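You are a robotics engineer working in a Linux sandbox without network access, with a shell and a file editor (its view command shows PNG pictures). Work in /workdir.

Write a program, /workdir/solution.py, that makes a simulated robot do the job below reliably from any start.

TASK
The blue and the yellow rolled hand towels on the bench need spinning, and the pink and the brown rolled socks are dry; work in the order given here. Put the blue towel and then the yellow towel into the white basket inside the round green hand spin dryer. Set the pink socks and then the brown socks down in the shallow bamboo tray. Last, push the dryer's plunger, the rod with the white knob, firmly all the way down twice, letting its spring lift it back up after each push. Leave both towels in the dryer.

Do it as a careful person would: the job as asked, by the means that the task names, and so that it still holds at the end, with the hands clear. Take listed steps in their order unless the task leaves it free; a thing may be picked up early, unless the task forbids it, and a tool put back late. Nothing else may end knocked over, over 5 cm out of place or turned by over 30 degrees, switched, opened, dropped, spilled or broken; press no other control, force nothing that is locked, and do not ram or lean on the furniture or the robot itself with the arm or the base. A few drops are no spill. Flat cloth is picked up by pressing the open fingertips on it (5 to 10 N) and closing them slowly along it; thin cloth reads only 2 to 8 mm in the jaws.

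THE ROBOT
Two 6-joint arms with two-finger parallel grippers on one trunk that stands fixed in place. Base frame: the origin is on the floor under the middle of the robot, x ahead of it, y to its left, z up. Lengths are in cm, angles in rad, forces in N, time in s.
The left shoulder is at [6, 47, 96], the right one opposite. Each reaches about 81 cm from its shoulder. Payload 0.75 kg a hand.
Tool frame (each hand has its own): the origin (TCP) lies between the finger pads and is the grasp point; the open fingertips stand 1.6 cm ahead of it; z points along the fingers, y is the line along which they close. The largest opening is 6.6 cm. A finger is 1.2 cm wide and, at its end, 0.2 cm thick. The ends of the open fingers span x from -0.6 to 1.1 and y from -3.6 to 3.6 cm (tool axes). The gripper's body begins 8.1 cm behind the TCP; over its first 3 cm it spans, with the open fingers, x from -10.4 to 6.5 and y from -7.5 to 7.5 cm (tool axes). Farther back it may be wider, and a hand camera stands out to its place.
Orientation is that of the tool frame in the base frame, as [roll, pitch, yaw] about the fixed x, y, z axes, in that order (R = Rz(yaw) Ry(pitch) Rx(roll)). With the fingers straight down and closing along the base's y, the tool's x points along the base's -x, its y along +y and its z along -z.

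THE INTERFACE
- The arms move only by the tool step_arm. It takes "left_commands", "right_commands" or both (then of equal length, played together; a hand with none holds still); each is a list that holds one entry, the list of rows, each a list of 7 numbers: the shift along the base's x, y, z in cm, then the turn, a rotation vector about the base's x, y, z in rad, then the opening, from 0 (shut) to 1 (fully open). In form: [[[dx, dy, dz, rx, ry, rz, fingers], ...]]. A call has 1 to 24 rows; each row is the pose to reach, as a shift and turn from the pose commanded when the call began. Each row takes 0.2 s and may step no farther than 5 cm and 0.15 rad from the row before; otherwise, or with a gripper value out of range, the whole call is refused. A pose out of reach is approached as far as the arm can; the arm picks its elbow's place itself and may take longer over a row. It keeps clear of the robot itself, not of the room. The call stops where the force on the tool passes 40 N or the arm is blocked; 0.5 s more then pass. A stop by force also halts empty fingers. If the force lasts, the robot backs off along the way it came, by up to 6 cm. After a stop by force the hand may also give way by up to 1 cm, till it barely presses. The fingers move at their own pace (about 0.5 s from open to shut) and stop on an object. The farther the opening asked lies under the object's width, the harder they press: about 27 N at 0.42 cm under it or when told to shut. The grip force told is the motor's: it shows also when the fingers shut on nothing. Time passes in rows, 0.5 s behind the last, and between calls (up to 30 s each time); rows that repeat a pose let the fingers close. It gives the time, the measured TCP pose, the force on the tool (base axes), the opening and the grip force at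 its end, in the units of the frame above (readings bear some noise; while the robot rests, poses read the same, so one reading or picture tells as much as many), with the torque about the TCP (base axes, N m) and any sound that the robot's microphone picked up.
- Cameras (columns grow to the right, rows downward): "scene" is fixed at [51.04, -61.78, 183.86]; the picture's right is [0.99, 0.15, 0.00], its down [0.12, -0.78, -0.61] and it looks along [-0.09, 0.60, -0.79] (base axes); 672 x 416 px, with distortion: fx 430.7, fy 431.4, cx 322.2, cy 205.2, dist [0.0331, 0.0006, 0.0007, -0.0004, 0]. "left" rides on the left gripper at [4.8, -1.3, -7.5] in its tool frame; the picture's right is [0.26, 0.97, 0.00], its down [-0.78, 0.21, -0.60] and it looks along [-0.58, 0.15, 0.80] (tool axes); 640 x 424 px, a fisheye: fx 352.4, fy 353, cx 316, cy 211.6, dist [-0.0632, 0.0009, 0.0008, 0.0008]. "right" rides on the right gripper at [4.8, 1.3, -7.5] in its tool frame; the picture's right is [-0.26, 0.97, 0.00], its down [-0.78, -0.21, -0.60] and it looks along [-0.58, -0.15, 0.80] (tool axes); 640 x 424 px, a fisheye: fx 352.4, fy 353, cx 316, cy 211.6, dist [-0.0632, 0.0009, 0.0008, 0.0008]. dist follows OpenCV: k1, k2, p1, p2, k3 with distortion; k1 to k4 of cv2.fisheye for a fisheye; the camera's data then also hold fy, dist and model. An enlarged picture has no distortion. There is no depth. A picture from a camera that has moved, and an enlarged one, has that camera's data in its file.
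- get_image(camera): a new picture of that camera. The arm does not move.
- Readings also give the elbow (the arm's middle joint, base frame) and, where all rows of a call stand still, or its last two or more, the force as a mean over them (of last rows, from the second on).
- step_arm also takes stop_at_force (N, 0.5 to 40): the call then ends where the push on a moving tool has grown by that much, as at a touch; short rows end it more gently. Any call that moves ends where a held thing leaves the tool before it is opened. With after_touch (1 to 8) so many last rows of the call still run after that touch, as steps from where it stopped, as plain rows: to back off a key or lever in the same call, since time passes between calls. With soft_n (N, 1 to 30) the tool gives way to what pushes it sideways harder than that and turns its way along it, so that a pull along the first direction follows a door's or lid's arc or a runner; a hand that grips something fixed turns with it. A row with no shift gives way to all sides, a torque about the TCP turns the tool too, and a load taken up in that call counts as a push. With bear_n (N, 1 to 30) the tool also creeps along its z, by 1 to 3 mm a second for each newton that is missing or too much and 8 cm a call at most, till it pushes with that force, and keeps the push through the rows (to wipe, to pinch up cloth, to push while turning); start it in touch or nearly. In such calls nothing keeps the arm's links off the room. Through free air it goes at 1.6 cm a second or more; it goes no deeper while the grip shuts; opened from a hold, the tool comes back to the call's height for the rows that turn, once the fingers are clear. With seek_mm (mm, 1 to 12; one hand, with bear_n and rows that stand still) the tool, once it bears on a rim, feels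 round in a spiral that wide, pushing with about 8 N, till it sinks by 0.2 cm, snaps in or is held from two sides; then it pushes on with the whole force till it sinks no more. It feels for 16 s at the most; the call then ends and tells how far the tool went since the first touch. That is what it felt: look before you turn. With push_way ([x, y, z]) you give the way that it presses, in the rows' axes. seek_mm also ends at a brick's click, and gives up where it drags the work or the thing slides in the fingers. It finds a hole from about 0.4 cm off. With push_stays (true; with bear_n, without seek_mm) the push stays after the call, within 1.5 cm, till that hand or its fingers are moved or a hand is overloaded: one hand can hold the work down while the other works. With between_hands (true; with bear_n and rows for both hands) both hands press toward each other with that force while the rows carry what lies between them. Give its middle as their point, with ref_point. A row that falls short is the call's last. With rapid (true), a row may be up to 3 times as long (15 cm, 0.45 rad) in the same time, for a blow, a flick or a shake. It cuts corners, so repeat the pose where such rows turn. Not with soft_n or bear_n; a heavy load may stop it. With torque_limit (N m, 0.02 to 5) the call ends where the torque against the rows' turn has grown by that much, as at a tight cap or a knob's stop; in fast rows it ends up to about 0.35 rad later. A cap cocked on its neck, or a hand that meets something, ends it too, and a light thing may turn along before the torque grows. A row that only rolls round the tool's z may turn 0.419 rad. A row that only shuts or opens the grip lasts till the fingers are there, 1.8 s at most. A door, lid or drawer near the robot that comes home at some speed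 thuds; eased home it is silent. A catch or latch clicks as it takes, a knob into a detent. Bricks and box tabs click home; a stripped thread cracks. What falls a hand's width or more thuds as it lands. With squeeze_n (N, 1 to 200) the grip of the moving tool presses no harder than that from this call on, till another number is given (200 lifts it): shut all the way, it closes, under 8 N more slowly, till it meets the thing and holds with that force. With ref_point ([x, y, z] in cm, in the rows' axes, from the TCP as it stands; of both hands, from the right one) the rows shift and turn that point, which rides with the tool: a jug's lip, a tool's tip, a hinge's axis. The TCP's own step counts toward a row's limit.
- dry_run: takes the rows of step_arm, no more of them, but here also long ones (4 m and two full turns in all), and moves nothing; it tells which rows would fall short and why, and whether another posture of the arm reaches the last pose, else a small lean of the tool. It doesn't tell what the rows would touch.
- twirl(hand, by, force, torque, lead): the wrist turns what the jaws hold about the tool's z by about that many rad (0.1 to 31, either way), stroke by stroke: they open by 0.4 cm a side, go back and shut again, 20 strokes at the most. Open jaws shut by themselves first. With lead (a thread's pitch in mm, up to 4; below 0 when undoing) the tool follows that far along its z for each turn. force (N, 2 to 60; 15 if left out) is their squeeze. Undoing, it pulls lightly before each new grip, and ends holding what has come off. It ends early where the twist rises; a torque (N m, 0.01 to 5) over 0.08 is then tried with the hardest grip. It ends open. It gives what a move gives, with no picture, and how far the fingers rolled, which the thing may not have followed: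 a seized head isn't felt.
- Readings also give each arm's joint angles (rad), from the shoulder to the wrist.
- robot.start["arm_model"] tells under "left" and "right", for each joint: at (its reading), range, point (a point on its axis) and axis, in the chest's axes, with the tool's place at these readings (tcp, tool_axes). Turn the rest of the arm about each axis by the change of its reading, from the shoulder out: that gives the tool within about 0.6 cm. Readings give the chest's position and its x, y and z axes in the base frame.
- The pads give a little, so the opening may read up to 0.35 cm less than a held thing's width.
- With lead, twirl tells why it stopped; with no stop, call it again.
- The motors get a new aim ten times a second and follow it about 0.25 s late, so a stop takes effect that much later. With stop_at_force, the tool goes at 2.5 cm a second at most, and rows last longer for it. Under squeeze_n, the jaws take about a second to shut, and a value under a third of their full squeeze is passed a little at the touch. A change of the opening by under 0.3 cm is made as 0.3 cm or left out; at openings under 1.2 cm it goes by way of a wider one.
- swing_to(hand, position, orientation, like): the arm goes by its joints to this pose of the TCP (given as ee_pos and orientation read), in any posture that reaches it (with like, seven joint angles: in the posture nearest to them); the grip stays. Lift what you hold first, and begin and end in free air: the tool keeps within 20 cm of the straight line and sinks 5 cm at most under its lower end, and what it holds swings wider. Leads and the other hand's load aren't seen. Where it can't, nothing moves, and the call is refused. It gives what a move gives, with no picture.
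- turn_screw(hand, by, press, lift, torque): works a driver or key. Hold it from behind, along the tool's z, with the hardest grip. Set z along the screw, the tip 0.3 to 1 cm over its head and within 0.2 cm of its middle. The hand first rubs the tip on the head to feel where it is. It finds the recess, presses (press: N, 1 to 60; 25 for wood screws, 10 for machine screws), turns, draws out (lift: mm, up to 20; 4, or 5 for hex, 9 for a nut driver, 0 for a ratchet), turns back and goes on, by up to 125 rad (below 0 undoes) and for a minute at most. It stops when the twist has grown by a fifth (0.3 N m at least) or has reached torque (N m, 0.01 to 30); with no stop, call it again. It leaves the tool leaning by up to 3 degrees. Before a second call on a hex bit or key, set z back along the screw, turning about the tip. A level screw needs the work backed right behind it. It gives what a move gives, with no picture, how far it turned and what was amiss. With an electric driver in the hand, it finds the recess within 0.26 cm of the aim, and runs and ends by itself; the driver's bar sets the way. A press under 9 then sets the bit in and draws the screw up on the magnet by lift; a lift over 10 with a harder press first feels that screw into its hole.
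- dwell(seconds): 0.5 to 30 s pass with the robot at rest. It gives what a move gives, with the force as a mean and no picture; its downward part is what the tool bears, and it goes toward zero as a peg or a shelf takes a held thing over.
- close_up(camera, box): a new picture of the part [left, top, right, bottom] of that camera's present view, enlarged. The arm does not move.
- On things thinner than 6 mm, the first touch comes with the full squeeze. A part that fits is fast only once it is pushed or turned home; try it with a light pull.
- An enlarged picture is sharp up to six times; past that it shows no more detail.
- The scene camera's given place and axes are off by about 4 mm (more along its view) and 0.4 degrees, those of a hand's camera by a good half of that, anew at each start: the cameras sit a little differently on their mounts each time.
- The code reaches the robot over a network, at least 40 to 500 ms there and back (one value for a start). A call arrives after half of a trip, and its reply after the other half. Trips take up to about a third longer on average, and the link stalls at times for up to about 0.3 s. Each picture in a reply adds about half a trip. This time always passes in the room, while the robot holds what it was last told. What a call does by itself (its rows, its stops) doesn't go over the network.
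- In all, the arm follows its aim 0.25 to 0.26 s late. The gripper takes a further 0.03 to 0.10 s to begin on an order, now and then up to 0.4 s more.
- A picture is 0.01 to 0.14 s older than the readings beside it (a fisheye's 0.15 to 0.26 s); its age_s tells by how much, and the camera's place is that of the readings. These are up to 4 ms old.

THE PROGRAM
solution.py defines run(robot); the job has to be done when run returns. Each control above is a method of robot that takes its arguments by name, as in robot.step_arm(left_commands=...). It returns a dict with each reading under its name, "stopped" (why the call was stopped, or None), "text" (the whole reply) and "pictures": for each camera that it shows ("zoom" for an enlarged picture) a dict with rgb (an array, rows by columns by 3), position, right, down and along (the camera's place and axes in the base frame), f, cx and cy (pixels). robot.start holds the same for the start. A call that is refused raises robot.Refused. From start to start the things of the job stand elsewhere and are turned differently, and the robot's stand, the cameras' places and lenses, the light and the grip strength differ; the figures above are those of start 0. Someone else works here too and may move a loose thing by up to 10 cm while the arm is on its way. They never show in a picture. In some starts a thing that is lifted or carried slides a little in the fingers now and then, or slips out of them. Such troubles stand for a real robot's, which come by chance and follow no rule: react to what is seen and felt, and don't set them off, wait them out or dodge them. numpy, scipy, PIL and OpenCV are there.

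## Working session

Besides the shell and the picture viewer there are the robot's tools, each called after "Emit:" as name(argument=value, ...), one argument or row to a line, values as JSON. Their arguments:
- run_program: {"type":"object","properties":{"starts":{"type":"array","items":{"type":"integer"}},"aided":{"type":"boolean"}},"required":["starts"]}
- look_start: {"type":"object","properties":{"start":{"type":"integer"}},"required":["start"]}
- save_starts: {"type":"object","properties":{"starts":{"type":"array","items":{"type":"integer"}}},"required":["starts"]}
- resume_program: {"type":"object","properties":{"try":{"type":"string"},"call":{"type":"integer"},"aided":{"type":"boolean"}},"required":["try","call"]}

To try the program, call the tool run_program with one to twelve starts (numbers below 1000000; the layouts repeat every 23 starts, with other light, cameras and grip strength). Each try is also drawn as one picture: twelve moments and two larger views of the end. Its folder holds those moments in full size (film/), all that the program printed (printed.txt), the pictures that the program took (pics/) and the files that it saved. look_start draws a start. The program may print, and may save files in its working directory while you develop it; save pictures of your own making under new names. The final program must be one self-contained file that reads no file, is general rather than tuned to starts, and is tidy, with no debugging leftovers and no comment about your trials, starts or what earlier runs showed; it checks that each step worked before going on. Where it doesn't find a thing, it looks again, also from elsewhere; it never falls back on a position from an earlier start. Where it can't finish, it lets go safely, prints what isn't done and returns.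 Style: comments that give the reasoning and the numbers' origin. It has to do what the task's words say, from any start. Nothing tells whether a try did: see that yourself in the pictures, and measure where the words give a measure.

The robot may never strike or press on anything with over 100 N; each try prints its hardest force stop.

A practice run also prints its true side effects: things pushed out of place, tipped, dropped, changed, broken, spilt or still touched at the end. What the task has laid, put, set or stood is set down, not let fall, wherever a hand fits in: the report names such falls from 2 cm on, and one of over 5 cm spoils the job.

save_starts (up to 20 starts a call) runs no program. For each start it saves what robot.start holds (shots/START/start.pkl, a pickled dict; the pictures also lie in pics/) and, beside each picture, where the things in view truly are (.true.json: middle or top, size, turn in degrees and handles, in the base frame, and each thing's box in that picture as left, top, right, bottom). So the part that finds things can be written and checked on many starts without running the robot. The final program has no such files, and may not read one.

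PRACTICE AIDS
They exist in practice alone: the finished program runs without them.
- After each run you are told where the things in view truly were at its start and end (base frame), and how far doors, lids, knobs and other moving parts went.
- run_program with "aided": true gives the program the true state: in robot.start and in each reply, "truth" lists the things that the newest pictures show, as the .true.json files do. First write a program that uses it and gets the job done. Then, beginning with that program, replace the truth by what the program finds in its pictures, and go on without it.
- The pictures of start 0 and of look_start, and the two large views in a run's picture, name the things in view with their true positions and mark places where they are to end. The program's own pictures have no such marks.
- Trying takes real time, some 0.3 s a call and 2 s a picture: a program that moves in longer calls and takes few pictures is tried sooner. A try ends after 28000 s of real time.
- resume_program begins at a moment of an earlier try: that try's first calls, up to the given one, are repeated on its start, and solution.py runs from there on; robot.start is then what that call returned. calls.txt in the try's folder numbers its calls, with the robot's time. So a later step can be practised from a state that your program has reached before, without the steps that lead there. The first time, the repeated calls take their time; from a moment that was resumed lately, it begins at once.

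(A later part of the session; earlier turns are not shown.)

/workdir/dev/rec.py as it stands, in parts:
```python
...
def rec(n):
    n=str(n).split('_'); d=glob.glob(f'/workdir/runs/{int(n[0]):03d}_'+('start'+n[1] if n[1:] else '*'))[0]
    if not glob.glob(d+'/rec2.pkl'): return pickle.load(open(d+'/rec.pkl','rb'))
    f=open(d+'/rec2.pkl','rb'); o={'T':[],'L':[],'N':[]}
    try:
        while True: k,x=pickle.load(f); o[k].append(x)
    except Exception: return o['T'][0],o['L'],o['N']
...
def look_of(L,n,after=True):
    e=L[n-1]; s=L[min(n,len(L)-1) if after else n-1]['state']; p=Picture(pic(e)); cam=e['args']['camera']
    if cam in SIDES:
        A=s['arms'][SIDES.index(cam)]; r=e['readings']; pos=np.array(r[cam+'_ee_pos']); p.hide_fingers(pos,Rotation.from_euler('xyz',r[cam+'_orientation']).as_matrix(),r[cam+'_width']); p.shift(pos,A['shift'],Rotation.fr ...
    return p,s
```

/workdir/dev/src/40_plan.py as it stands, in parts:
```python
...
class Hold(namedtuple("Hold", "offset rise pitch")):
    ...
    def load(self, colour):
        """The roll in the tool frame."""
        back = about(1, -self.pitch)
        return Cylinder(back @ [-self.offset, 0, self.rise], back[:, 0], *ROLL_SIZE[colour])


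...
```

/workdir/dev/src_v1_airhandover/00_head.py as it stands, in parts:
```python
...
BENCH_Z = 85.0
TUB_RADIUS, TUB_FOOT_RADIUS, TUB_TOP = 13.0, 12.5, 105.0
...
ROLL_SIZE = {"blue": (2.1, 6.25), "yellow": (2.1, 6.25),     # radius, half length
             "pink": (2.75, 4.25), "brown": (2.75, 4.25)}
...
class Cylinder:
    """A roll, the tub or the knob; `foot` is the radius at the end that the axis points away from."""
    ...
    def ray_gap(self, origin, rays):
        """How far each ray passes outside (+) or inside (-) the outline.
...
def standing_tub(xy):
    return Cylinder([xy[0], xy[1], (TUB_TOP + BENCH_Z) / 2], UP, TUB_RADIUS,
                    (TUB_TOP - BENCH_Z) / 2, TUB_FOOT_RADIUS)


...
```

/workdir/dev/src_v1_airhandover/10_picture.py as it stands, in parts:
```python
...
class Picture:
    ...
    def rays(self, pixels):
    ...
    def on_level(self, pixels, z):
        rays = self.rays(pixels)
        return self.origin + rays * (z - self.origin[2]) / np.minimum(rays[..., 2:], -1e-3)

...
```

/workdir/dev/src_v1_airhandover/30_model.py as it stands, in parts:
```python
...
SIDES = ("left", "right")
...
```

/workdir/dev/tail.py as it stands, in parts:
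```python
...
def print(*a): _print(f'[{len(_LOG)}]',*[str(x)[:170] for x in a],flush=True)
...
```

```bash
cd /workdir/dev; cat tr.py v.py rec.py; python3 r.py 13_0 36 84 | cut -c1-150; python3 tr.py 13_0 30 90 | cut -c1-120
```

```text
# tr.py RUN a b : true places of rolls, tray, plunger per call (only when changed)
from rec import *
T0,L,N=rec(sys.argv[1]); a,b=int(sys.argv[2]),int(sys.argv[3]); last=None
for e in L:
    if not a<=e['n']<=b or not e['truth']: continue
    o=[]
    for t in e['truth']:
        if t['name'].startswith('rolled'): o.append(t['name'][7:11]+' '+' '.join(f'{x:.1f}' for x in t['centre']))
        if t['name']=='bamboo tray' and 'top' in t: o.append('tray '+' '.join(f'{x:.1f}' for x in t['top'][:2]))
        if 'spinner' in t['name']: o.append(t['name'][-6:]+f" {t['now']:.1f}")
    if o!=last: print(e['n'],f"{e['readings']['t']:.1f}",' | '.join(o))
    last=o
# v.py RUN cols width calls...  : pictures with the state after the look drawn in (green) and the truth (red dot)
from rec import *
T0,L,N=rec(sys.argv[1]); ims=[]
def draw(im,p,c,col):
    a=unit(np.cross(c.axis,[.1,.2,.9])); b=np.cross(c.axis,a); t=np.linspace(0,2*np.pi,40)[:,None]
    for s,r in ((1,c.radius),(-1,c.foot)):
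        cv2.polylines(im,[p.project(c.centre+s*c.half*c.axis+r*(np.cos(t)*a+np.sin(t)*b)).round().astype(np.int32)],True,col,1)
for n in sys.argv[4:]:
    m=n.endswith('m'); n=int(n.rstrip('m'))
    e=L[n-1]; s=L[min(n,len(L)-1)]['state']; p=Picture(pic(e)); cam=e['args']['camera']
    if cam in SIDES:
        A=s['arms'][SIDES.index(cam)]; r=e['readings']; pos=np.array(r[cam+'_ee_pos']); p.hide_fingers(pos,Rotation.from_euler('xyz',r[cam+'_orientation']).as_matrix(),r[cam+'_width']); p.shift(pos,A['shift'],Rotation.from_matrix(A['twist']).as_rotvec())
    im=maskimg(p) if m else (255*(p.rgb[...,::-1]/255.)**.8).astype(np.uint8).copy()
    held=[a['colour'] for a in s['arms']]
    for c,(x,ax) in s['rolls'].items():
        if c not in held: draw(im,p,Cylinder(x,ax,*ROLL_SIZE[c]),(0,0,255))
    for a in s['arms']:
        if a['colour']: l=Hold(*a['hold']).load(a['colour']); draw(im,p,l.moved(a['pose'][0]+a['pose'][1]@l.centre,a['pose'][1]@l.axis),(255,0,255))
    if s['tub'] is not None: draw(im,p,standing_tub(s['tub']),(0,0,255)); draw(im,p,raised_knob(s['tub'][:2]+16.5*heading(s['plunger'])[:2]),(0,0,255))
    if s['tray'] is not None:
        k=np.array([[1,1],[1,-1],[-1,-1],[-1,1],[1,1]])*TRAY_HALF@about(2,s['tray'][2])[:2,:2].T+s['tray'][:2]; k=np.concatenate([np.linspace(a,b,10) for a,b in zip(k,k[1:])])
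        cv2.polylines(im,[p.project(np.c_[k,np.full(len(k),TRAY_TOP)]).round().astype(np.int32)],False,(0,0,255),1)
    cv2.putText(im,f"{n} {cam} {e['stack'][-3]}",(5,18),0,.6,(0,255,255),2); ims.append(im)
cv2.imwrite('a.png',mont(ims,int(sys.argv[2]),int(sys.argv[3])))
from load import *
import sys
def rec(n):
    n=str(n).split('_'); d=glob.glob(f'/workdir/runs/{int(n[0]):03d}_'+('start'+n[1] if n[1:] else '*'))[0]
    if not glob.glob(d+'/rec2.pkl'): return pickle.load(open(d+'/rec.pkl','rb'))
    f=open(d+'/rec2.pkl','rb'); o={'T':[],'L':[],'N':[]}
    try:
        while True: k,x=pickle.load(f); o[k].append(x)
    except Exception: return o['T'][0],o['L'],o['N']
def pic(e):
    p=dict(e['pic']); p['rgb']=cv2.imdecode(p['png'],1); return p
def look_of(L,n,after=True):
    e=L[n-1]; s=L[min(n,len(L)-1) if after else n-1]['state']; p=Picture(pic(e)); cam=e['args']['camera']
    if cam in SIDES:
        A=s['arms'][SIDES.index(cam)]; r=e['readings']; pos=np.array(r[cam+'_ee_pos']); p.hide_fingers(pos,Rotation.from_euler('xyz',r[cam+'_orientation']).as_matrix(),r[cam+'_width']); p.shift(pos,A['shift'],Rotation.from_matrix(A['twist']).as_rotvec())
    return p,s
36 82s put_down/glance/scene_picture
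37 82s put_down/look/hand_picture l shift -0.8 0.5 0.5 twist 1.8 -0.8 0.3 pi(52.5 23.7) br(51.9 31.3)
38 87s lay_down/travel_to/travel lx6 at 50.2 8.5 91.6 w1.4 F -17 21 -3
39 89s lay_down/settle_at/move_to lx4 at 50.5 8.5 87.8 w1.4 F -2 3 6
40 90s put_down/lay_down/set_fingers lx1 at 50.6 8.4 87.7 w5.2 F 1 -2 4
41 91s put_down/lay_down/move_to lx5 at 50.2 8.7 90.7 w5.2 F -1 2 -8
42 91s locate/glance/scene_picture
43 99s travel/go_home/travel lx15 at 29.3 47.5 116.4 w5.2 F 12 -1 9
44 104s travel/travel_to/travel rx17 at 42.4 5.4 93.3 w6.6 F -11 -20 1
45 104s look_again/look/hand_picture r shift -2.0 0.5 0.5 twist -4.0 -4.9 5.7 ye(51.0 8.3) pi(52.9 23.5) br(51.6 31.2)
46 108s deliver/pick/move_to rx4 at 45.7 6.6 90.4 w6.6 F -13 -23 2
47 108s look_again/look/hand_picture r shift -1.9 0.9 0.5 twist -4.4 -4.9 6.8 pi(53.0 26.0) br(51.6 31.4) unsure=ye
48 109s _run_code/recover/set_fingers lx1 at 29.1 47.6 116.3 w5.2 F 8 -0 4
49 110s _run_code/recover/set_fingers rx1 at 45.9 7.1 90.6 w6.6 F -9 -17 3
50 112s _run_code/recover/move_to rx5 at 42.0 5.7 93.0 w6.6 F 12 22 -4
51 112s locate/glance/scene_picture
52 115s travel/travel_to/travel rx9 at 36.6 -1.5 106.9 w6.6 F 13 16 4
53 115s inspect/look/hand_picture r shift -1.3 0.7 0.2 twist -3.3 -6.2 4.7 ye(50.9 8.3) pi(52.7 24.0) unsure=
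54 122s travel/travel_to/travel rx9 at 42.4 5.6 93.2 w6.6 F -9 -20 1
55 122s look_again/look/hand_picture r shift -1.9 0.7 0.2 twist -3.4 -5.5 6.6 ye(51.3 8.3) pi(53.0 23.7) br(51.5 31.2)
56 125s deliver/pick/move_to rx4 at 46.1 6.6 90.6 w6.6 F -13 -24 1
57 125s look_again/look/hand_picture r shift -1.8 0.8 0.3 twist -4.1 -5.6 7.5 pi(53.4 24.9) br(51.5 34.3) unsure=ye
58 127s _run_code/recover/set_fingers lx1 at 28.9 47.6 116.4 w5.2 F 5 -1 2
59 128s _run_code/recover/set_fingers rx1 at 46.2 6.7 90.7 w6.6 F -10 -20 1
60 129s _run_code/recover/move_to rx5 at 42.0 5.2 93.0 w6.6 F 11 23 -3
61 129s locate/glance/scene_picture
62 136s travel/go_home/travel rx17 at 28.2 -46.2 116.1 w6.6 F -0 1 -10
63 139s travel/travel_to/travel lx10 at 51.0 26.8 104.5 w6.6 F -25 7 -8
64 139s inspect/look/hand_picture l shift -1.1 0.8 -0.8 twist 4.0 0.4 0.2 ye(51.0 7.9) pi(52.7 23.1) br(52.1 31.5) unsure=
65 145s travel/go_home/travel lx10 at 28.9 47.7 115.2 w6.6 F 12 -1 9
66 150s travel/travel_to/travel rx18 at 41.9 5.1 92.7 w6.6 F -8 -21 1
67 150s look_again/look/hand_picture r shift -1.7 0.5 0.4 twist -4.2 -4.3 6.8 pi(52.8 23.3) br(51.9 31.3) unsure=ye
68 152s _run_code/recover/set_fingers lx1 at 28.6 47.8 115.1 w6.6 F 7 -1 1
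69 153s _run_code/recover/set_fingers rx1 at 42.2 4.9 92.9 w6.6 F -10 -21 1
70 154s _run_code/recover/move_to rx1 at 42.2 5.0 92.9 w6.6 F -9 -18 1
71 154s locate/glance/scene_picture
72 161s travel/go_home/travel rx17 at 28.3 -46.4 116.2 w6.6 F 11 1 10
73 164s travel/travel_to/travel lx11 at 43.2 15.5 110.3 w6.6 F -21 12 -12
74 164s inspect/look/hand_picture l shift -0.9 0.7 -0.5 twist 4.2 -0.3 0.1 ye(50.7 8.2) pi(52.7 22.9) unsure=
75 169s travel/go_home/travel lx11 at 29.3 47.7 115.4 w6.6 F 13 -1 9
76 175s travel/travel_to/travel rx18 at 42.2 5.2 93.2 w6.6 F -10 -20 0
77 175s look_again/look/hand_picture r shift -1.6 0.4 0.4 twist -4.4 -3.9 5.9 pi(53.2 23.5) br(51.6 31.0) unsure=ye
78 176s _run_code/recover/set_fingers lx1 at 29.0 47.8 115.4 w6.6 F 10 -0 5
79 177s _run_code/recover/set_fingers rx1 at 42.3 5.3 93.3 w6.6 F -7 -16 2
80 178s _run_code/recover/move_to rx1 at 42.3 5.3 93.3 w6.6 F -8 -14 1
81 178s locate/glance/scene_picture
82 185s travel/travel_to/travel rx19 at 47.7 -0.5 112.8 w6.6 F -16 -13 -9
83 185s inspect/look/hand_picture r shift -1.1 0.4 -0.2 twist -4.0 -5.8 3.2 bl(52.8 -13.3) ye(50.2 8.1) pi(52.2 22.9) br(51.5 31.0) unsure=
84 194s travel/travel_to/travel rx19 at 42.2 5.4 93.7 w6.6 F 3 5 7
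30 70.3 hand 53.1 -12.4 92.1 | hand 59.7 10.9 87.1 | sock 53.3 22.9 87.7 | tray 67.0 30.0 | sock 52.7 31.5 87.7 | lunger
33 75.4 hand 53.1 -12.4 92.1 | hand 59.7 10.8 87.2 | sock 53.3 22.9 87.7 | tray 67.0 30.0 | sock 52.7 31.5 87.7 | lunger
34 77.3 hand 53.1 -12.4 92.1 | hand 56.3 13.0 94.5 | sock 53.3 22.9 87.7 | tray 67.0 30.0 | sock 52.7 31.5 87.7 | lunger
35 81.9 hand 53.1 -12.4 92.1 | hand 51.4 6.7 96.5 | sock 53.3 22.9 87.7 | tray 67.0 30.0 | sock 52.7 31.5 87.7 | lunger 
37 81.9 hand 53.1 -12.4 92.1 | hand 51.5 6.7 96.6 | sock 53.3 22.9 87.7 | tray 67.0 30.0 | sock 52.7 31.5 87.7 | lunger 
38 87.1 hand 53.1 -12.4 92.1 | hand 51.1 8.0 90.9 | sock 53.3 22.9 87.7 | tray 67.0 30.0 | sock 52.7 31.5 87.7 | lunger 
39 88.7 hand 53.1 -12.4 92.1 | hand 51.3 8.0 87.4 | sock 53.3 22.9 87.7 | tray 67.0 30.0 | sock 52.7 31.5 87.7 | lunger 
40 89.7 hand 53.1 -12.4 92.1 | hand 51.5 8.1 87.2 | sock 53.3 22.9 87.7 | tray 67.0 30.0 | sock 52.7 31.5 87.7 | lunger 
43 99.0 hand 53.1 -12.4 92.1 | hand 51.5 8.1 87.2 | sock 53.3 22.9 87.7 | tray 67.0 30.0 | sock 52.7 31.5 87.7 | lunger 
44 104.5 hand 53.1 -12.4 92.1 | hand 51.5 8.1 87.2 | sock 53.3 22.9 87.7 | tray 67.0 30.0 | sock 52.7 31.5 87.7 | lunger
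62 136.1 hand 53.1 -12.4 92.1 | hand 51.5 8.1 87.2 | sock 53.3 22.9 87.7 | tray 67.0 30.0 | sock 52.7 31.5 87.7 | lunger
63 138.7 hand 53.1 -12.4 92.1 | hand 51.5 8.1 87.2 | sock 53.3 22.9 87.7 | tray 67.0 30.0 | sock 52.7 31.5 87.7 | lunger
65 144.8 hand 53.1 -12.4 92.1 | hand 51.5 8.1 87.2 | sock 53.3 22.9 87.7 | tray 67.0 30.0 | sock 52.7 31.5 87.7 | lunger
66 150.5 hand 53.1 -12.4 92.1 | hand 51.5 8.1 87.2 | sock 53.3 22.9 87.7 | tray 67.0 30.0 | sock 52.7 31.5 87.7 | lunger
72 160.7 hand 53.1 -12.4 92.1 | hand 51.5 8.1 87.2 | sock 53.3 22.9 87.7 | tray 67.0 30.0 | sock 52.7 31.5 87.7 | lunger
73 163.5 hand 53.1 -12.4 92.1 | hand 51.5 8.1 87.2 | sock 53.3 22.9 87.7 | tray 67.0 30.0 | sock 52.7 31.5 87.7 | lunger
75 168.9 hand 53.1 -12.4 92.1 | hand 51.5 8.1 87.2 | sock 53.3 22.9 87.7 | tray 67.0 30.0 | sock 52.7 31.5 87.7 | lunger
76 174.6 hand 53.1 -12.4 92.1 | hand 51.5 8.1 87.2 | sock 53.3 22.9 87.7 | tray 67.0 30.0 | sock 52.7 31.5 87.7 | lunger
89 203.9 hand 53.1 -12.4 92.1 | hand 51.5 7.9 87.2 | sock 53.3 22.9 87.7 | tray 67.0 30.0 | sock 52.7 31.5 87.7 | lunger
90 205.7 hand 53.1 -12.4 92.1 | hand 43.4 5.6 92.2 | sock 53.3 22.9 87.7 | tray 67.0 30.0 | sock 52.7 31.5 87.7 | lunger
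```

```bash
cd /workdir/dev; python3 v.py 13_0 4 480 45 45m 47 47m 57 57m 67 67m 77 77m 85 87; python3 r.py 13_0 42 44 p | cut -c1-150; python3 r.py 13_0 84 120 | cut -c1-150
```

```text
42 91s locate/glance/scene_picture
      plan_release c179.8 -5.50 5.50 1.99 0.01 -0.93 -0.34 pos 49.1 -9.4 92.8
      plan_release c1.2 2.03 -1.38 -2.20 0.25 -0.20 0.55 pos 56.6 -16.2 92.8
      plan_grasp c0.1 -0.00 0.07 0.08 0.21 -0.17 pos 50.5 8.6 87.3
      plan_grasp c0.1 -0.00 -0.07 -0.03 0.20 0.17 pos 50.5 8.6 87.3
      plan_grasp c1.7 0.06 -0.18 0.81 0.26 -0.91 pos 49.8 8.4 87.4
      plan_grasp c1.7 0.02 0.26 -1.14 0.23 0.82 pos 49.5 8.4 87.3
      plan_release c21.0 1.27 -2.91 -2.01 0.25 -0.09 0.03 pos 56.3 -16.7 92.8
      plan_release c3.8 2.89 -0.77 -2.72 0.20 -0.47 -0.32 pos 56.7 -15.9 92.9
43 99s travel/go_home/travel lx15 at 29.3 47.5 116.4 w5.2 F 12 -1 9
44 104s travel/travel_to/travel rx17 at 42.4 5.4 93.3 w6.6 F -11 -20 1
84 194s travel/travel_to/travel rx19 at 42.2 5.4 93.7 w6.6 F 3 5 7
85 194s look_again/look/hand_picture r shift -1.8 1.0 0.2 twist -3.6 -6.1 6.3 ye(51.2 8.2) pi(52.9 23.3) br(51.5 30.7)
86 198s deliver/pick/move_to rx5 at 45.9 6.6 90.5 w6.6 F -13 -22 1
87 198s look_again/look/hand_picture r shift -1.7 1.1 0.4 twist -4.1 -6.6 7.0 ye(51.3 8.1) pi(53.0 25.8) br(51.5 31.4)
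88 201s pick/settle_at/move_to rx5 at 50.4 7.8 87.5 w6.6 F -17 -30 2
89 204s deliver/pick/set_fingers rx1 at 50.4 7.9 87.3 w1.7 F 2 5 3
90 206s deliver/pick/move_to rx6 at 42.5 5.4 92.5 w1.6 F 13 23 -4
91 211s travel/travel_to/travel rx13 at 57.6 -17.1 109.7 w1.6 F -18 -10 -9
92 211s put_down/glance/scene_picture
93 211s put_down/look/hand_picture r shift -1.5 0.4 0.5 twist -4.7 -5.4 7.0 bl(52.7 -12.4)
94 219s lay_down/travel_to/travel rx19 at 40.4 -18.9 127.8 w1.6 F 0 3 10
95 223s lay_down/travel_to/travel rx18 at 57.4 -16.1 97.0 w1.6 F 2 2 6
96 224s lay_down/settle_at/move_to rx4 at 57.4 -16.1 93.3 w1.6 F 5 4 8
97 225s put_down/lay_down/set_fingers rx1 at 57.3 -16.1 92.9 w5.2 F 7 3 7
98 227s put_down/lay_down/move_to rx5 at 57.4 -16.1 96.4 w5.2 F -3 -1 -9
99 233s put_down/travel_to/travel rx17 at 57.4 -16.8 110.0 w5.2 F -2 -2 -10
100 236s travel/travel_to/travel rx11 at 47.8 -19.0 113.5 w6.5 F 11 9 1
101 236s inspect/look/hand_picture r shift -1.4 0.3 0.3 twist -3.5 -3.8 4.1 bl(51.8 -12.4) ye(57.6 -16.1) pi(52.4 23.4) unsure=
102 236s locate/glance/scene_picture
103 236s locate/glance/scene_picture
104 236s _run_code/deliver/scene_picture tray(65.41 29.66 1.57)
105 246s travel/go_home/travel rx16 at 28.6 -46.5 116.3 w6.5 F 12 2 9
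106 249s travel/travel_to/travel lx13 at 52.2 23.1 95.9 w6.6 F -23 13 -5
107 249s look_again/look/hand_picture l shift -1.0 0.7 -0.3 twist 5.0 0.0 0.9 pi(52.4 23.3) br(51.6 31.5)
108 251s deliver/pick/move_to lx3 at 52.5 22.9 93.0 w6.6 F 3 -2 7
109 251s look_again/look/hand_picture l shift -1.0 0.6 -0.3 twist 5.0 -0.0 0.9 pi(52.4 23.3) br(51.6 31.7)
110 253s pick/settle_at/move_to lx5 at 52.4 23.4 88.0 w6.6 F 3 -3 5
111 256s deliver/pick/set_fingers lx1 at 52.3 23.5 87.7 w2.7 F -0 -2 3
112 258s deliver/pick/move_to lx6 at 52.2 22.9 95.4 w2.3 F -0 0 -9
113 260s travel/travel_to/travel lx6 at 64.7 34.0 97.1 w2.3 F -29 7 -6
114 260s put_down/glance/scene_picture tray(65.66 29.91 1.57)
115 260s put_down/look/hand_picture l shift -1.0 0.6 -0.2 twist 5.0 -0.0 0.9
116 262s lay_down/travel_to/travel lx3 at 65.6 33.6 92.8 w2.3 F -34 9 -6
117 264s lay_down/settle_at/move_to lx5 at 65.5 33.5 91.2 w2.3 F -34 9 -5 STOP
118 264s _run_code/recover/set_fingers rx1 at 28.3 -46.6 116.1 w6.5 F -1 -1 -2
119 265s _run_code/recover/set_fingers lx1 at 65.5 33.5 91.2 w2.3 F -31 8 -4
120 267s _run_code/recover/move_to lx5 at 64.4 32.8 94.4 w2.3 F -4 2 -9
```

View /workdir/dev/a.png

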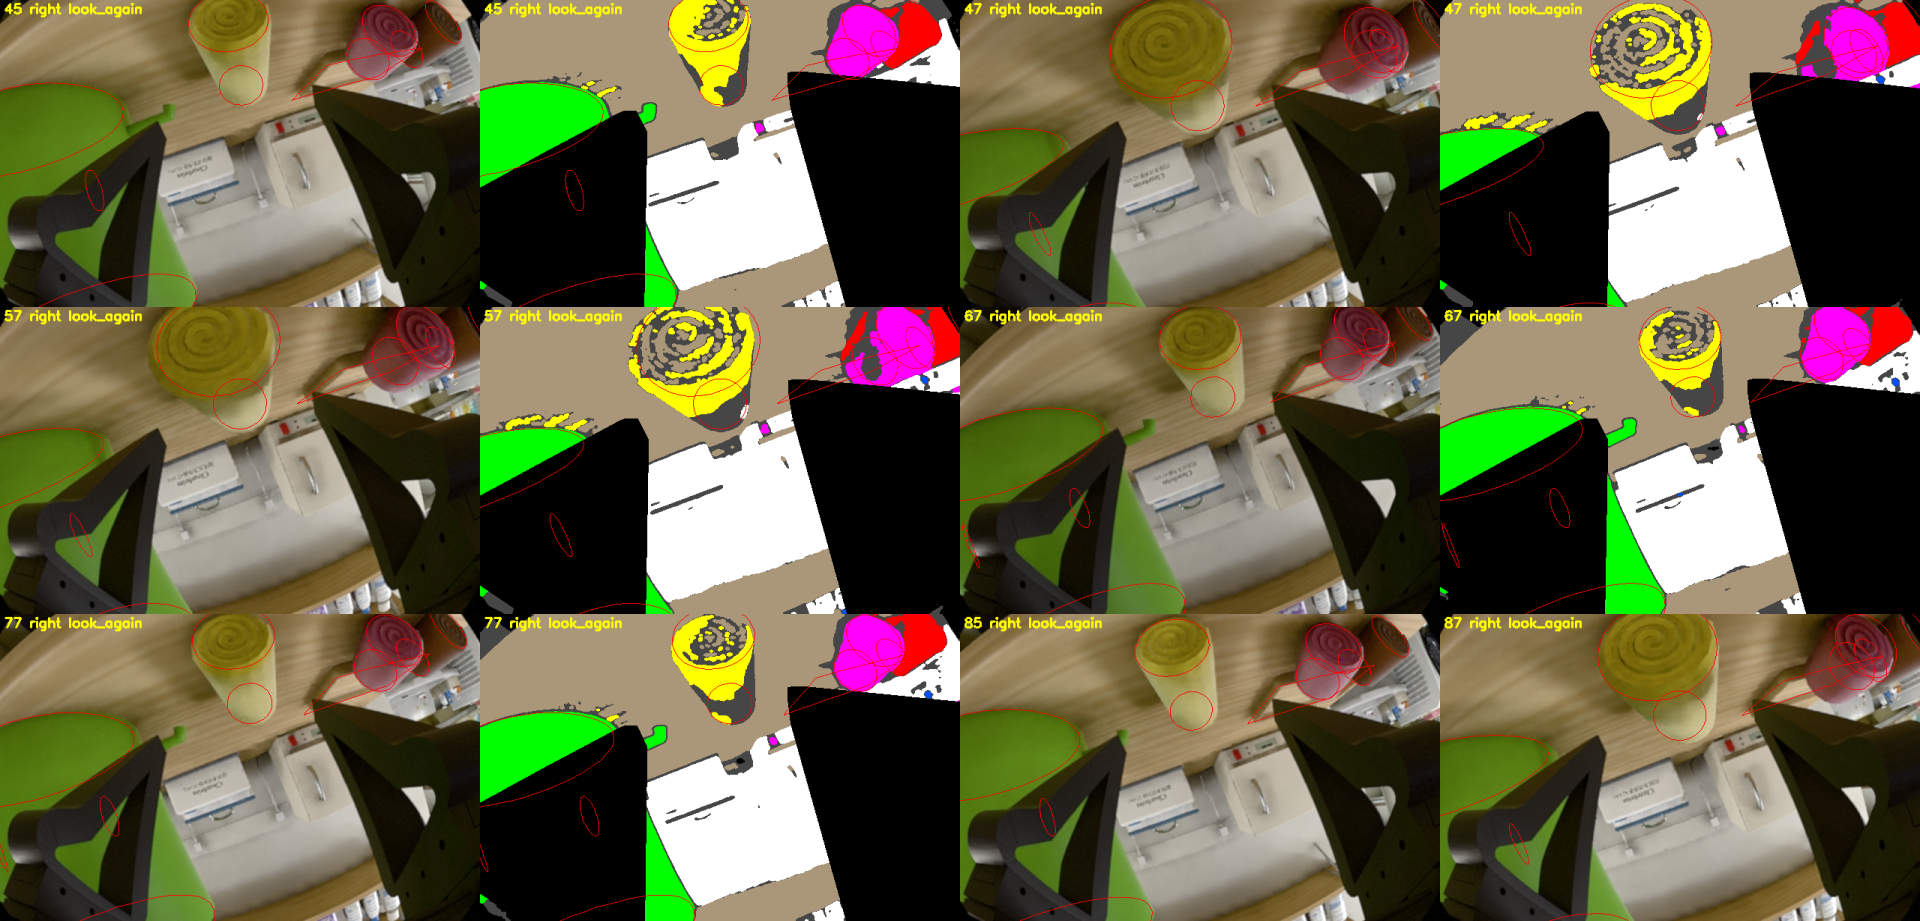

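```bash
cd /workdir/dev; python3 r.py 13_10 88 100 | cut -c1-150; python3 tr.py 13_10 85 100 | cut -c1-130; echo; python3 r.py 13_17 22 34 | cut -c1-150;  python3 r.py 13_17 58 70 | cut -c1-150; python3 tr.py 13_17 20 70 | cut -c1-130; python3 v.py 13_17 4 480 27 27m 62 62m; cp a.png m0.png; python3 v.py 13_10 4 480 90 90m 92 92m; python3 -c "
import cv2,numpy as np
cv2.imwrite('a.png',np.vstack([cv2.imread('m0.png'),cv2.imread('a.png')]))"
```

```text
88 176s _run_code/deliver/scene_picture tray(67.58 20.43 1.59)
89 183s travel/travel_to/travel lx7 at 51.2 35.7 95.8 w6.5 F 19 -6 0
90 183s look_again/look/hand_picture l shift 0.6 0.5 0.7 twist -2.2 0.1 1.2 br(50.7 36.1)
91 184s deliver/pick/move_to lx4 at 50.5 35.9 93.0 w6.5 F 4 -2 6
92 184s look_again/look/hand_picture l shift 0.6 0.5 0.7 twist -2.2 0.1 1.2 unsure=br
93 186s _run_code/recover/set_fingers lx1 at 50.5 35.9 92.8 w6.5 F 2 -1 6
94 187s _run_code/recover/move_to lx5 at 50.1 35.6 97.8 w6.5 F 1 0 -8
95 188s _run_code/recover/set_fingers rx1 at 29.6 -45.9 115.8 w6.6 F 3 0 0
96 188s locate/glance/scene_picture br(48.6 25.9) unsure=
97 188s _run_code/deliver/scene_picture
98 192s travel/travel_to/travel lx5 at 48.6 25.8 96.0 w6.5 F -16 10 -4
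99 192s look_again/look/hand_picture l shift 0.8 1.0 0.8 twist -2.0 0.5 1.0 br(48.5 25.5)
100 194s deliver/pick/move_to lx3 at 48.5 25.5 92.8 w6.5 F 3 -2 5
85 175.9 hand 57.2 -30.9 92.1 | hand 49.8 -30.3 92.1 | sock 69.3 23.7 88.3 | tray 67.0 20.0 | sock 51.4 34.8 87.7 | lunger -0.0 | 
89 182.6 hand 57.2 -30.9 92.1 | hand 49.8 -30.3 92.1 | sock 69.3 23.7 88.3 | tray 67.0 20.0 | sock 51.3 34.4 87.7 | lunger -0.0 | 
90 182.6 hand 57.2 -30.9 92.1 | hand 49.8 -30.3 92.1 | sock 69.3 23.7 88.3 | tray 67.0 20.0 | sock 51.0 33.9 87.7 | lunger -0.0 | 
91 184.4 hand 57.2 -30.9 92.1 | hand 49.8 -30.3 92.1 | sock 69.3 23.7 88.3 | tray 67.0 20.0 | sock 48.2 25.2 87.7 | lunger -0.0 | 

22 53s travel/travel_to/travel rx9 at 43.1 -22.0 120.6 w6.6 F -16 -8 -15
23 53s inspect/look/hand_picture r shift -0.5 -0.1 0.9 twist 1.7 -0.0 3.0 ye(72.5 25.3) pi(57.9 25.6)
24 61s travel/travel_to/travel rx17 at 41.7 7.5 92.5 w6.6 F 9 21 -4
25 61s look_again/look/hand_picture r shift -0.2 -1.6 0.1 twist 1.4 -0.7 -0.1 bl(48.5 13.2) unsure=ye
26 64s deliver/pick/move_to rx4 at 43.8 9.6 90.8 w6.6 F -10 -20 3
27 64s look_again/look/hand_picture r shift -0.2 -1.5 0.0 twist 1.6 -0.5 0.1 unsure=ye,bl
28 66s _run_code/recover/set_fingers lx1 at 30.3 47.6 115.5 w5.2 F 6 -0 1
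29 67s _run_code/recover/set_fingers rx1 at 43.8 9.9 90.8 w6.6 F -9 -17 3
30 69s _run_code/recover/move_to rx5 at 40.6 7.3 93.3 w6.6 F 10 20 -4
31 69s locate/glance/scene_picture ye(72.2 25.4) unsure=bl
32 76s travel/go_home/travel rx19 at 29.8 -48.6 115.8 w6.6 F 1 2 -9
33 79s travel/travel_to/travel lx10 at 42.9 20.7 110.2 w6.6 F -18 10 -10
34 79s inspect/look/hand_picture l shift 0.5 0.8 -0.2 twist 2.0 0.6 -1.1 bl(48.2 12.1) ye(72.0 24.6) pi(57.9 25.3) br(48.5 42.2) unsure=
58 144s travel/go_home/travel rx14 at 31.0 -49.3 116.1 w6.6 F 12 1 8
59 148s travel/travel_to/travel lx15 at 65.4 24.1 95.1 w6.6 F -21 11 -2
60 148s look_again/look/hand_picture l shift 0.4 0.5 -0.2 twist 1.8 -0.7 -1.0 ye(72.1 24.9) pi(57.9 25.8)
61 151s deliver/pick/move_to lx4 at 68.7 24.3 91.2 w6.6 F -24 12 -1
62 151s look_again/look/hand_picture l shift 0.5 0.5 -0.2 twist 1.8 -0.7 -1.0 pi(57.9 25.8) unsure=ye
63 153s _run_code/recover/set_fingers lx1 at 68.8 24.3 91.2 w6.6 F -22 11 0
64 155s _run_code/recover/move_to lx5 at 65.6 24.0 94.3 w6.6 F 25 -12 -1
65 156s _run_code/recover/set_fingers rx1 at 30.8 -49.4 116.0 w6.6 F 6 0 1
66 156s locate/glance/scene_picture ye(72.2 25.4) unsure=
67 160s travel/travel_to/travel lx1 at 64.9 24.1 95.3 w6.6 F -0 1 -9
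68 160s look_again/look/hand_picture l shift 0.4 0.7 -0.3 twist 2.2 -1.0 -0.3 ye(72.2 25.2) pi(57.8 25.9)
69 163s deliver/pick/move_to lx5 at 68.2 24.7 91.7 w6.6 F -24 11 -2
70 163s look_again/look/hand_picture l shift 0.5 0.7 -0.3 twist 2.4 -1.6 -0.4 ye(72.1 25.3) pi(57.8 25.7)
20 39.4 hand 48.1 11.9 87.2 | hand 71.7 24.8 87.1 | sock 57.4 25.3 87.7 | tray 67.0 40.0 | sock 48.0 42.1 87.7 | lunger -0.0 | bas
21 50.0 hand 48.1 11.9 87.2 | hand 71.7 24.8 87.1 | sock 57.4 25.3 87.7 | tray 67.0 40.0 | sock 48.0 42.1 87.7 | lunger -0.0
22 52.6 hand 48.1 11.9 87.2 | hand 71.7 24.8 87.1 | sock 57.4 25.3 87.7 | tray 67.0 40.0 | sock 48.0 42.1 87.7 | lunger -0.0 | bas
32 76.3 hand 48.1 11.9 87.2 | hand 71.7 24.8 87.1 | sock 57.4 25.3 87.7 | tray 67.0 40.0 | sock 48.0 42.1 87.7 | lunger -0.0
33 79.2 hand 48.1 11.9 87.2 | hand 71.7 24.8 87.1 | sock 57.4 25.3 87.7 | tray 67.0 40.0 | sock 48.0 42.1 87.7 | lunger -0.0 | bas
35 85.5 hand 48.1 11.9 87.2 | hand 71.7 24.8 87.1 | sock 57.4 25.3 87.7 | tray 67.0 40.0 | sock 48.0 42.1 87.7 | lunger -0.0
36 91.6 hand 48.1 11.9 87.2 | hand 71.7 24.8 87.1 | sock 57.4 25.3 87.7 | tray 67.0 40.0 | sock 48.0 42.1 87.7 | lunger -0.0 | bas
44 104.8 hand 40.7 7.2 92.0 | hand 71.7 24.8 87.1 | sock 57.4 25.3 87.7 | tray 67.0 40.0 | sock 48.0 42.1 87.7 | lunger -0.0 | bas
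45 109.6 hand 52.2 -8.8 110.0 | hand 71.7 24.8 87.1 | sock 57.4 25.3 87.7 | tray 67.0 40.0 | sock 48.0 42.1 87.7 | lunger -0.0 | b
48 117.5 hand 42.1 -21.8 123.3 | hand 71.7 24.8 87.1 | sock 57.4 25.3 87.7 | tray 67.0 40.0 | sock 48.0 42.1 87.7 | lunger -0.0 | 
49 121.9 hand 52.1 -7.9 96.1 | hand 71.7 24.8 87.1 | sock 57.4 25.3 87.7 | tray 67.0 40.0 | sock 48.0 42.1 87.7 | lunger -0.0 | ba
50 123.5 hand 52.2 -8.0 92.8 | hand 71.7 24.8 87.1 | sock 57.4 25.3 87.7 | tray 67.0 40.0 | sock 48.0 42.1 87.7 | lunger -0.0 | ba
51 124.8 hand 52.0 -7.9 92.1 | hand 71.7 24.8 87.1 | sock 57.4 25.3 87.7 | tray 67.0 40.0 | sock 48.0 42.1 87.7 | lunger -0.0 | ba
52 126.6 hand 51.7 -8.1 92.1 | hand 71.7 24.8 87.1 | sock 57.4 25.3 87.7 | tray 67.0 40.0 | sock 48.0 42.1 87.7 | lunger -0.0 | ba
58 144.3 hand 51.7 -8.1 92.1 | hand 71.7 24.8 87.1 | sock 57.4 25.3 87.7 | tray 67.0 40.0 | sock 48.0 42.1 87.7 | lunger -0.0
59 148.1 hand 51.7 -8.1 92.1 | hand 71.7 24.8 87.1 | sock 57.4 25.3 87.7 | tray 67.0 40.0 | sock 48.0 42.1 87.7 | lunger -0.0 | ba
```

View /workdir/dev/a.png

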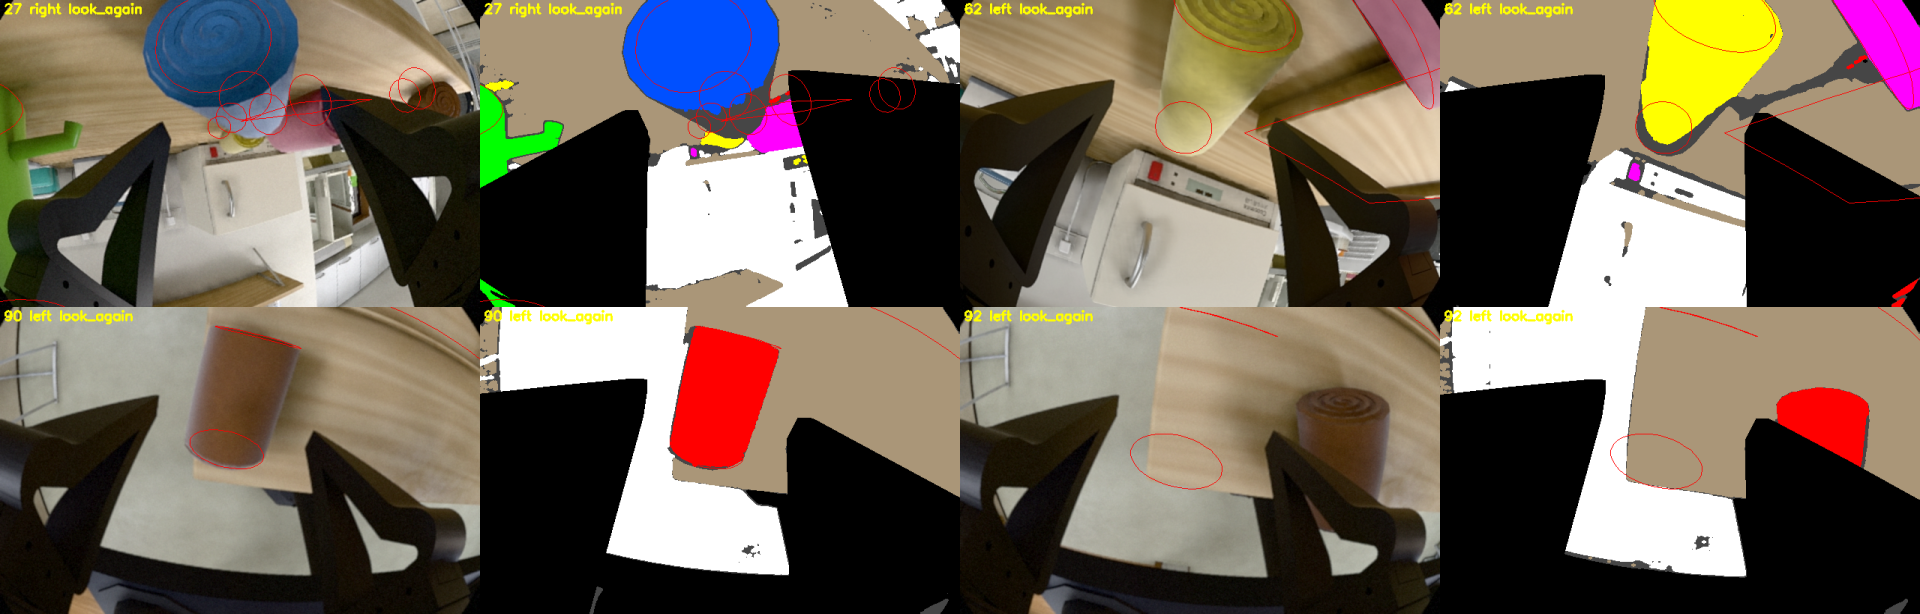

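```bash
cd /workdir/dev; cat load.py | head -60; cat > col3.py <<'E'
# labelled pixels from recorded hand pictures
from rec import *
import pickle
def norm(rgb):
    image = cv2.GaussianBlur(rgb.astype(np.float32) / 255, (0, 0), 1.0)
    hue, sat, value = cv2.split(cv2.cvtColor(image, cv2.COLOR_RGB2HSV))
    wood = (hue > 24) & (hue < 44) & (sat > 0.25) & (sat < 0.55) & (value > 0.35) & (value < 0.97)
    level=.6
    if wood.mean() > 0.02:
        tone = np.median(image[wood], axis=0); level = tone[0]
        image = image * (np.float32([1.0, 0.829, 0.62]) * level / tone)
        hue, sat, value = cv2.split(cv2.cvtColor(image, cv2.COLOR_RGB2HSV))
    return np.stack([(hue+60)%360-60,sat,value/level],-1)
D={k:[] for k in ['wood',*ROLL_SIZE]}
rng=np.random.default_rng(0)
for run in sys.argv[1:]:
    T0,L,N=rec(run)
    for e in L:
        if e['args'].get('camera') not in SIDES or 'look' not in e['stack']: continue
        p,s=look_of(L,e['n']); H=norm(p.rgb)
        px=rng.integers([0,0],p.size,(12000,2)); rays=p.rays(px); free=~p.masks['black'][px[:,1],px[:,0]]
        held=[a['colour'] for a in s['arms']]
        if any(held): continue
        g={c:Cylinder(x,ax,*ROLL_SIZE[c]).ray_gap(p.origin,rays) for c,(x,ax) in s['rolls'].items()}
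        for c,(x,ax) in s['rolls'].items(): g[c][rays@(x-p.origin)<0]=9
        gt=standing_tub(s['tub']).ray_gap(p.origin,rays)
        for c in g:
            if c in s['unsure']: continue
            m=free&(g[c]<-0.6)
            for o in g:
                if o!=c: m&=g[o]>0.5
            inb=s['rolls'][c][0][2]>90
            if not inb: m&=gt>0.5
            elif p.origin[2]<110: continue
            else: m&=np.linalg.norm((p.on_level(px,TUB_TOP)-s['tub'])[:,:2],axis=1)<9
            D[c].append(np.c_[H[px[m,1],px[m,0]],np.full(m.sum(),inb),np.full(m.sum(),int(run.split('_')[-1]))][:400])
        q=p.on_level(px,BENCH_Z); m=free&(rays[:,2]<-.1)&(q[:,0]>s['tub'][0]-6)&(q[:,0]<s['tub'][0]+22)&(q[:,1]>s['tub'][1]-5)&(q[:,1]<s['tray'][1]+10)&(gt>1)&(np.linalg.norm((q-s['tub'])[:,:2],axis=1)>14)
        for c in g: m&=g[c]>1
        if not s['unsure']: D['wood'].append(np.c_[H[px[m,1],px[m,0]],np.zeros(m.sum()),np.full(m.sum(),int(run.split('_')[-1]))][:2500])
pickle.dump({k:np.concatenate(v) for k,v in D.items()},open('col3.pkl','wb'))
E
time python3 col3.py 7_4 10_5 12_20 13_0 13_10 13_11 13_13 13_16 13_17
cat > col4.py <<'E'
import pickle,numpy as np,cv2
D=pickle.load(open('col3.pkl','rb')); print({k:len(v) for k,v in D.items()})
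ims=[]
for lo,hi in ((0,.3),(.3,.5),(.5,.8),(.8,3)):
    im=np.zeros((400,720,3),np.float32)
    for k,col in (('wood',(1,.5,0)),('yellow',(0,1,1)),('brown',(0,0,1)),('pink',(1,0,1))):
        x=D[k]; x=x[(x[:,2]>lo)&(x[:,2]<=hi)]
        h=np.histogram2d(x[:,1],x[:,0],[100,180],[[0,1],[-10,80]])[0]
        im+=cv2.resize(np.log1p(h).astype(np.float32)/6,(720,400),interpolation=0)[...,None]*np.float32(col)
    im=(im.clip(0,1)*255).astype(np.uint8)
    for hh in range(0,80,10): cv2.line(im,((hh+10)*8,0),((hh+10)*8,400),(70,70,70)); cv2.putText(im,str(hh),((hh+10)*8,12),0,.4,(255,255,255))
    for ss in range(1,10): cv2.line(im,(0,ss*40),(720,ss*40),(70,70,70)); cv2.putText(im,str(ss/10),(0,ss*40),0,.4,(255,255,255))
    for w in (26,41.5): cv2.line(im,(int((w-6+10)*8),0),(int((w+9+10)*8),400),(255,255,255))
    cv2.putText(im,f'value {lo}-{hi}',(560,390),0,.5,(255,255,255)); ims.append(im)
cv2.imwrite('a.png',np.vstack([np.hstack(ims[:2]),np.hstack(ims[2:])]))
E
python3 col4.py
```

```text
import glob,pickle,json,numpy as np,cv2
src=''.join(open(f).read() for f in sorted(glob.glob('/workdir/dev/src/*.py')))
exec(compile(src,'src','exec'))
np.set_printoptions(precision=2,suppress=True,linewidth=200)
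COL=dict(green=(0,255,0),blue=(255,80,0),pink=(255,0,255),yellow=(0,255,255),brown=(0,0,255),white=(255,255,255),black=(0,0,0),wood=(120,150,170))
def maskimg(p):
    o=np.full(p.rgb.shape,70,np.uint8)
    for k in ['wood','white','black','green','blue','pink','yellow','brown']: o[p.masks[k]]=COL[k]
    return o
def mont(ims,cols,w=None):
    if w: ims=[cv2.resize(i,(w,int(w*.64)),interpolation=cv2.INTER_AREA) for i in ims]
    ims=list(ims)
    while len(ims)%cols: ims.append(np.zeros_like(ims[0]))
    return np.vstack([np.hstack(ims[i:i+cols]) for i in range(0,len(ims),cols)])
def start(i): return pickle.load(open(f'/workdir/shots/{i}/start.pkl','rb'))
_T=None
def truth(i):
    T=[]
    for j in (i%23,i%23+23):
        for c in ('scene','left','right'):
            try: t=json.load(open(f'/workdir/shots/{j}/pics/000_{c}.true.json'))['things']
            except: continue
            if sum(x['name'].startswith('rolled') for x in t)==4 and not T: T=t
    tw=[t for t in T if t['name']=='rolled hand towel']; so=[t for t in T if t['name']=='rolled sock pair']
    o={k:lying_roll(k,t['centre'],np.radians(t['yaw']+90)) for k,t in zip(['blue','yellow','pink','brown'],tw+so)}
    d=[t for t in T if t['name']=='hand spin dryer'][0]; k=np.array([t for t in T if t['name']=='spinner plunger'][0]['centre'])
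    o['tub']=standing_tub(np.array(d['centre'])-1.3*heading(np.radians(d['yaw']))); o['knob']=raised_knob(k)
    o['tray']=np.array([t for t in T if t['name']=='bamboo tray'][0]['top'])
    return o
{'wood': 237926, 'blue': 13555, 'yellow': 21422, 'pink': 22473, 'brown': 16032}
real	0m25.250s
user	0m21.342s
sys	0m4.611s
```

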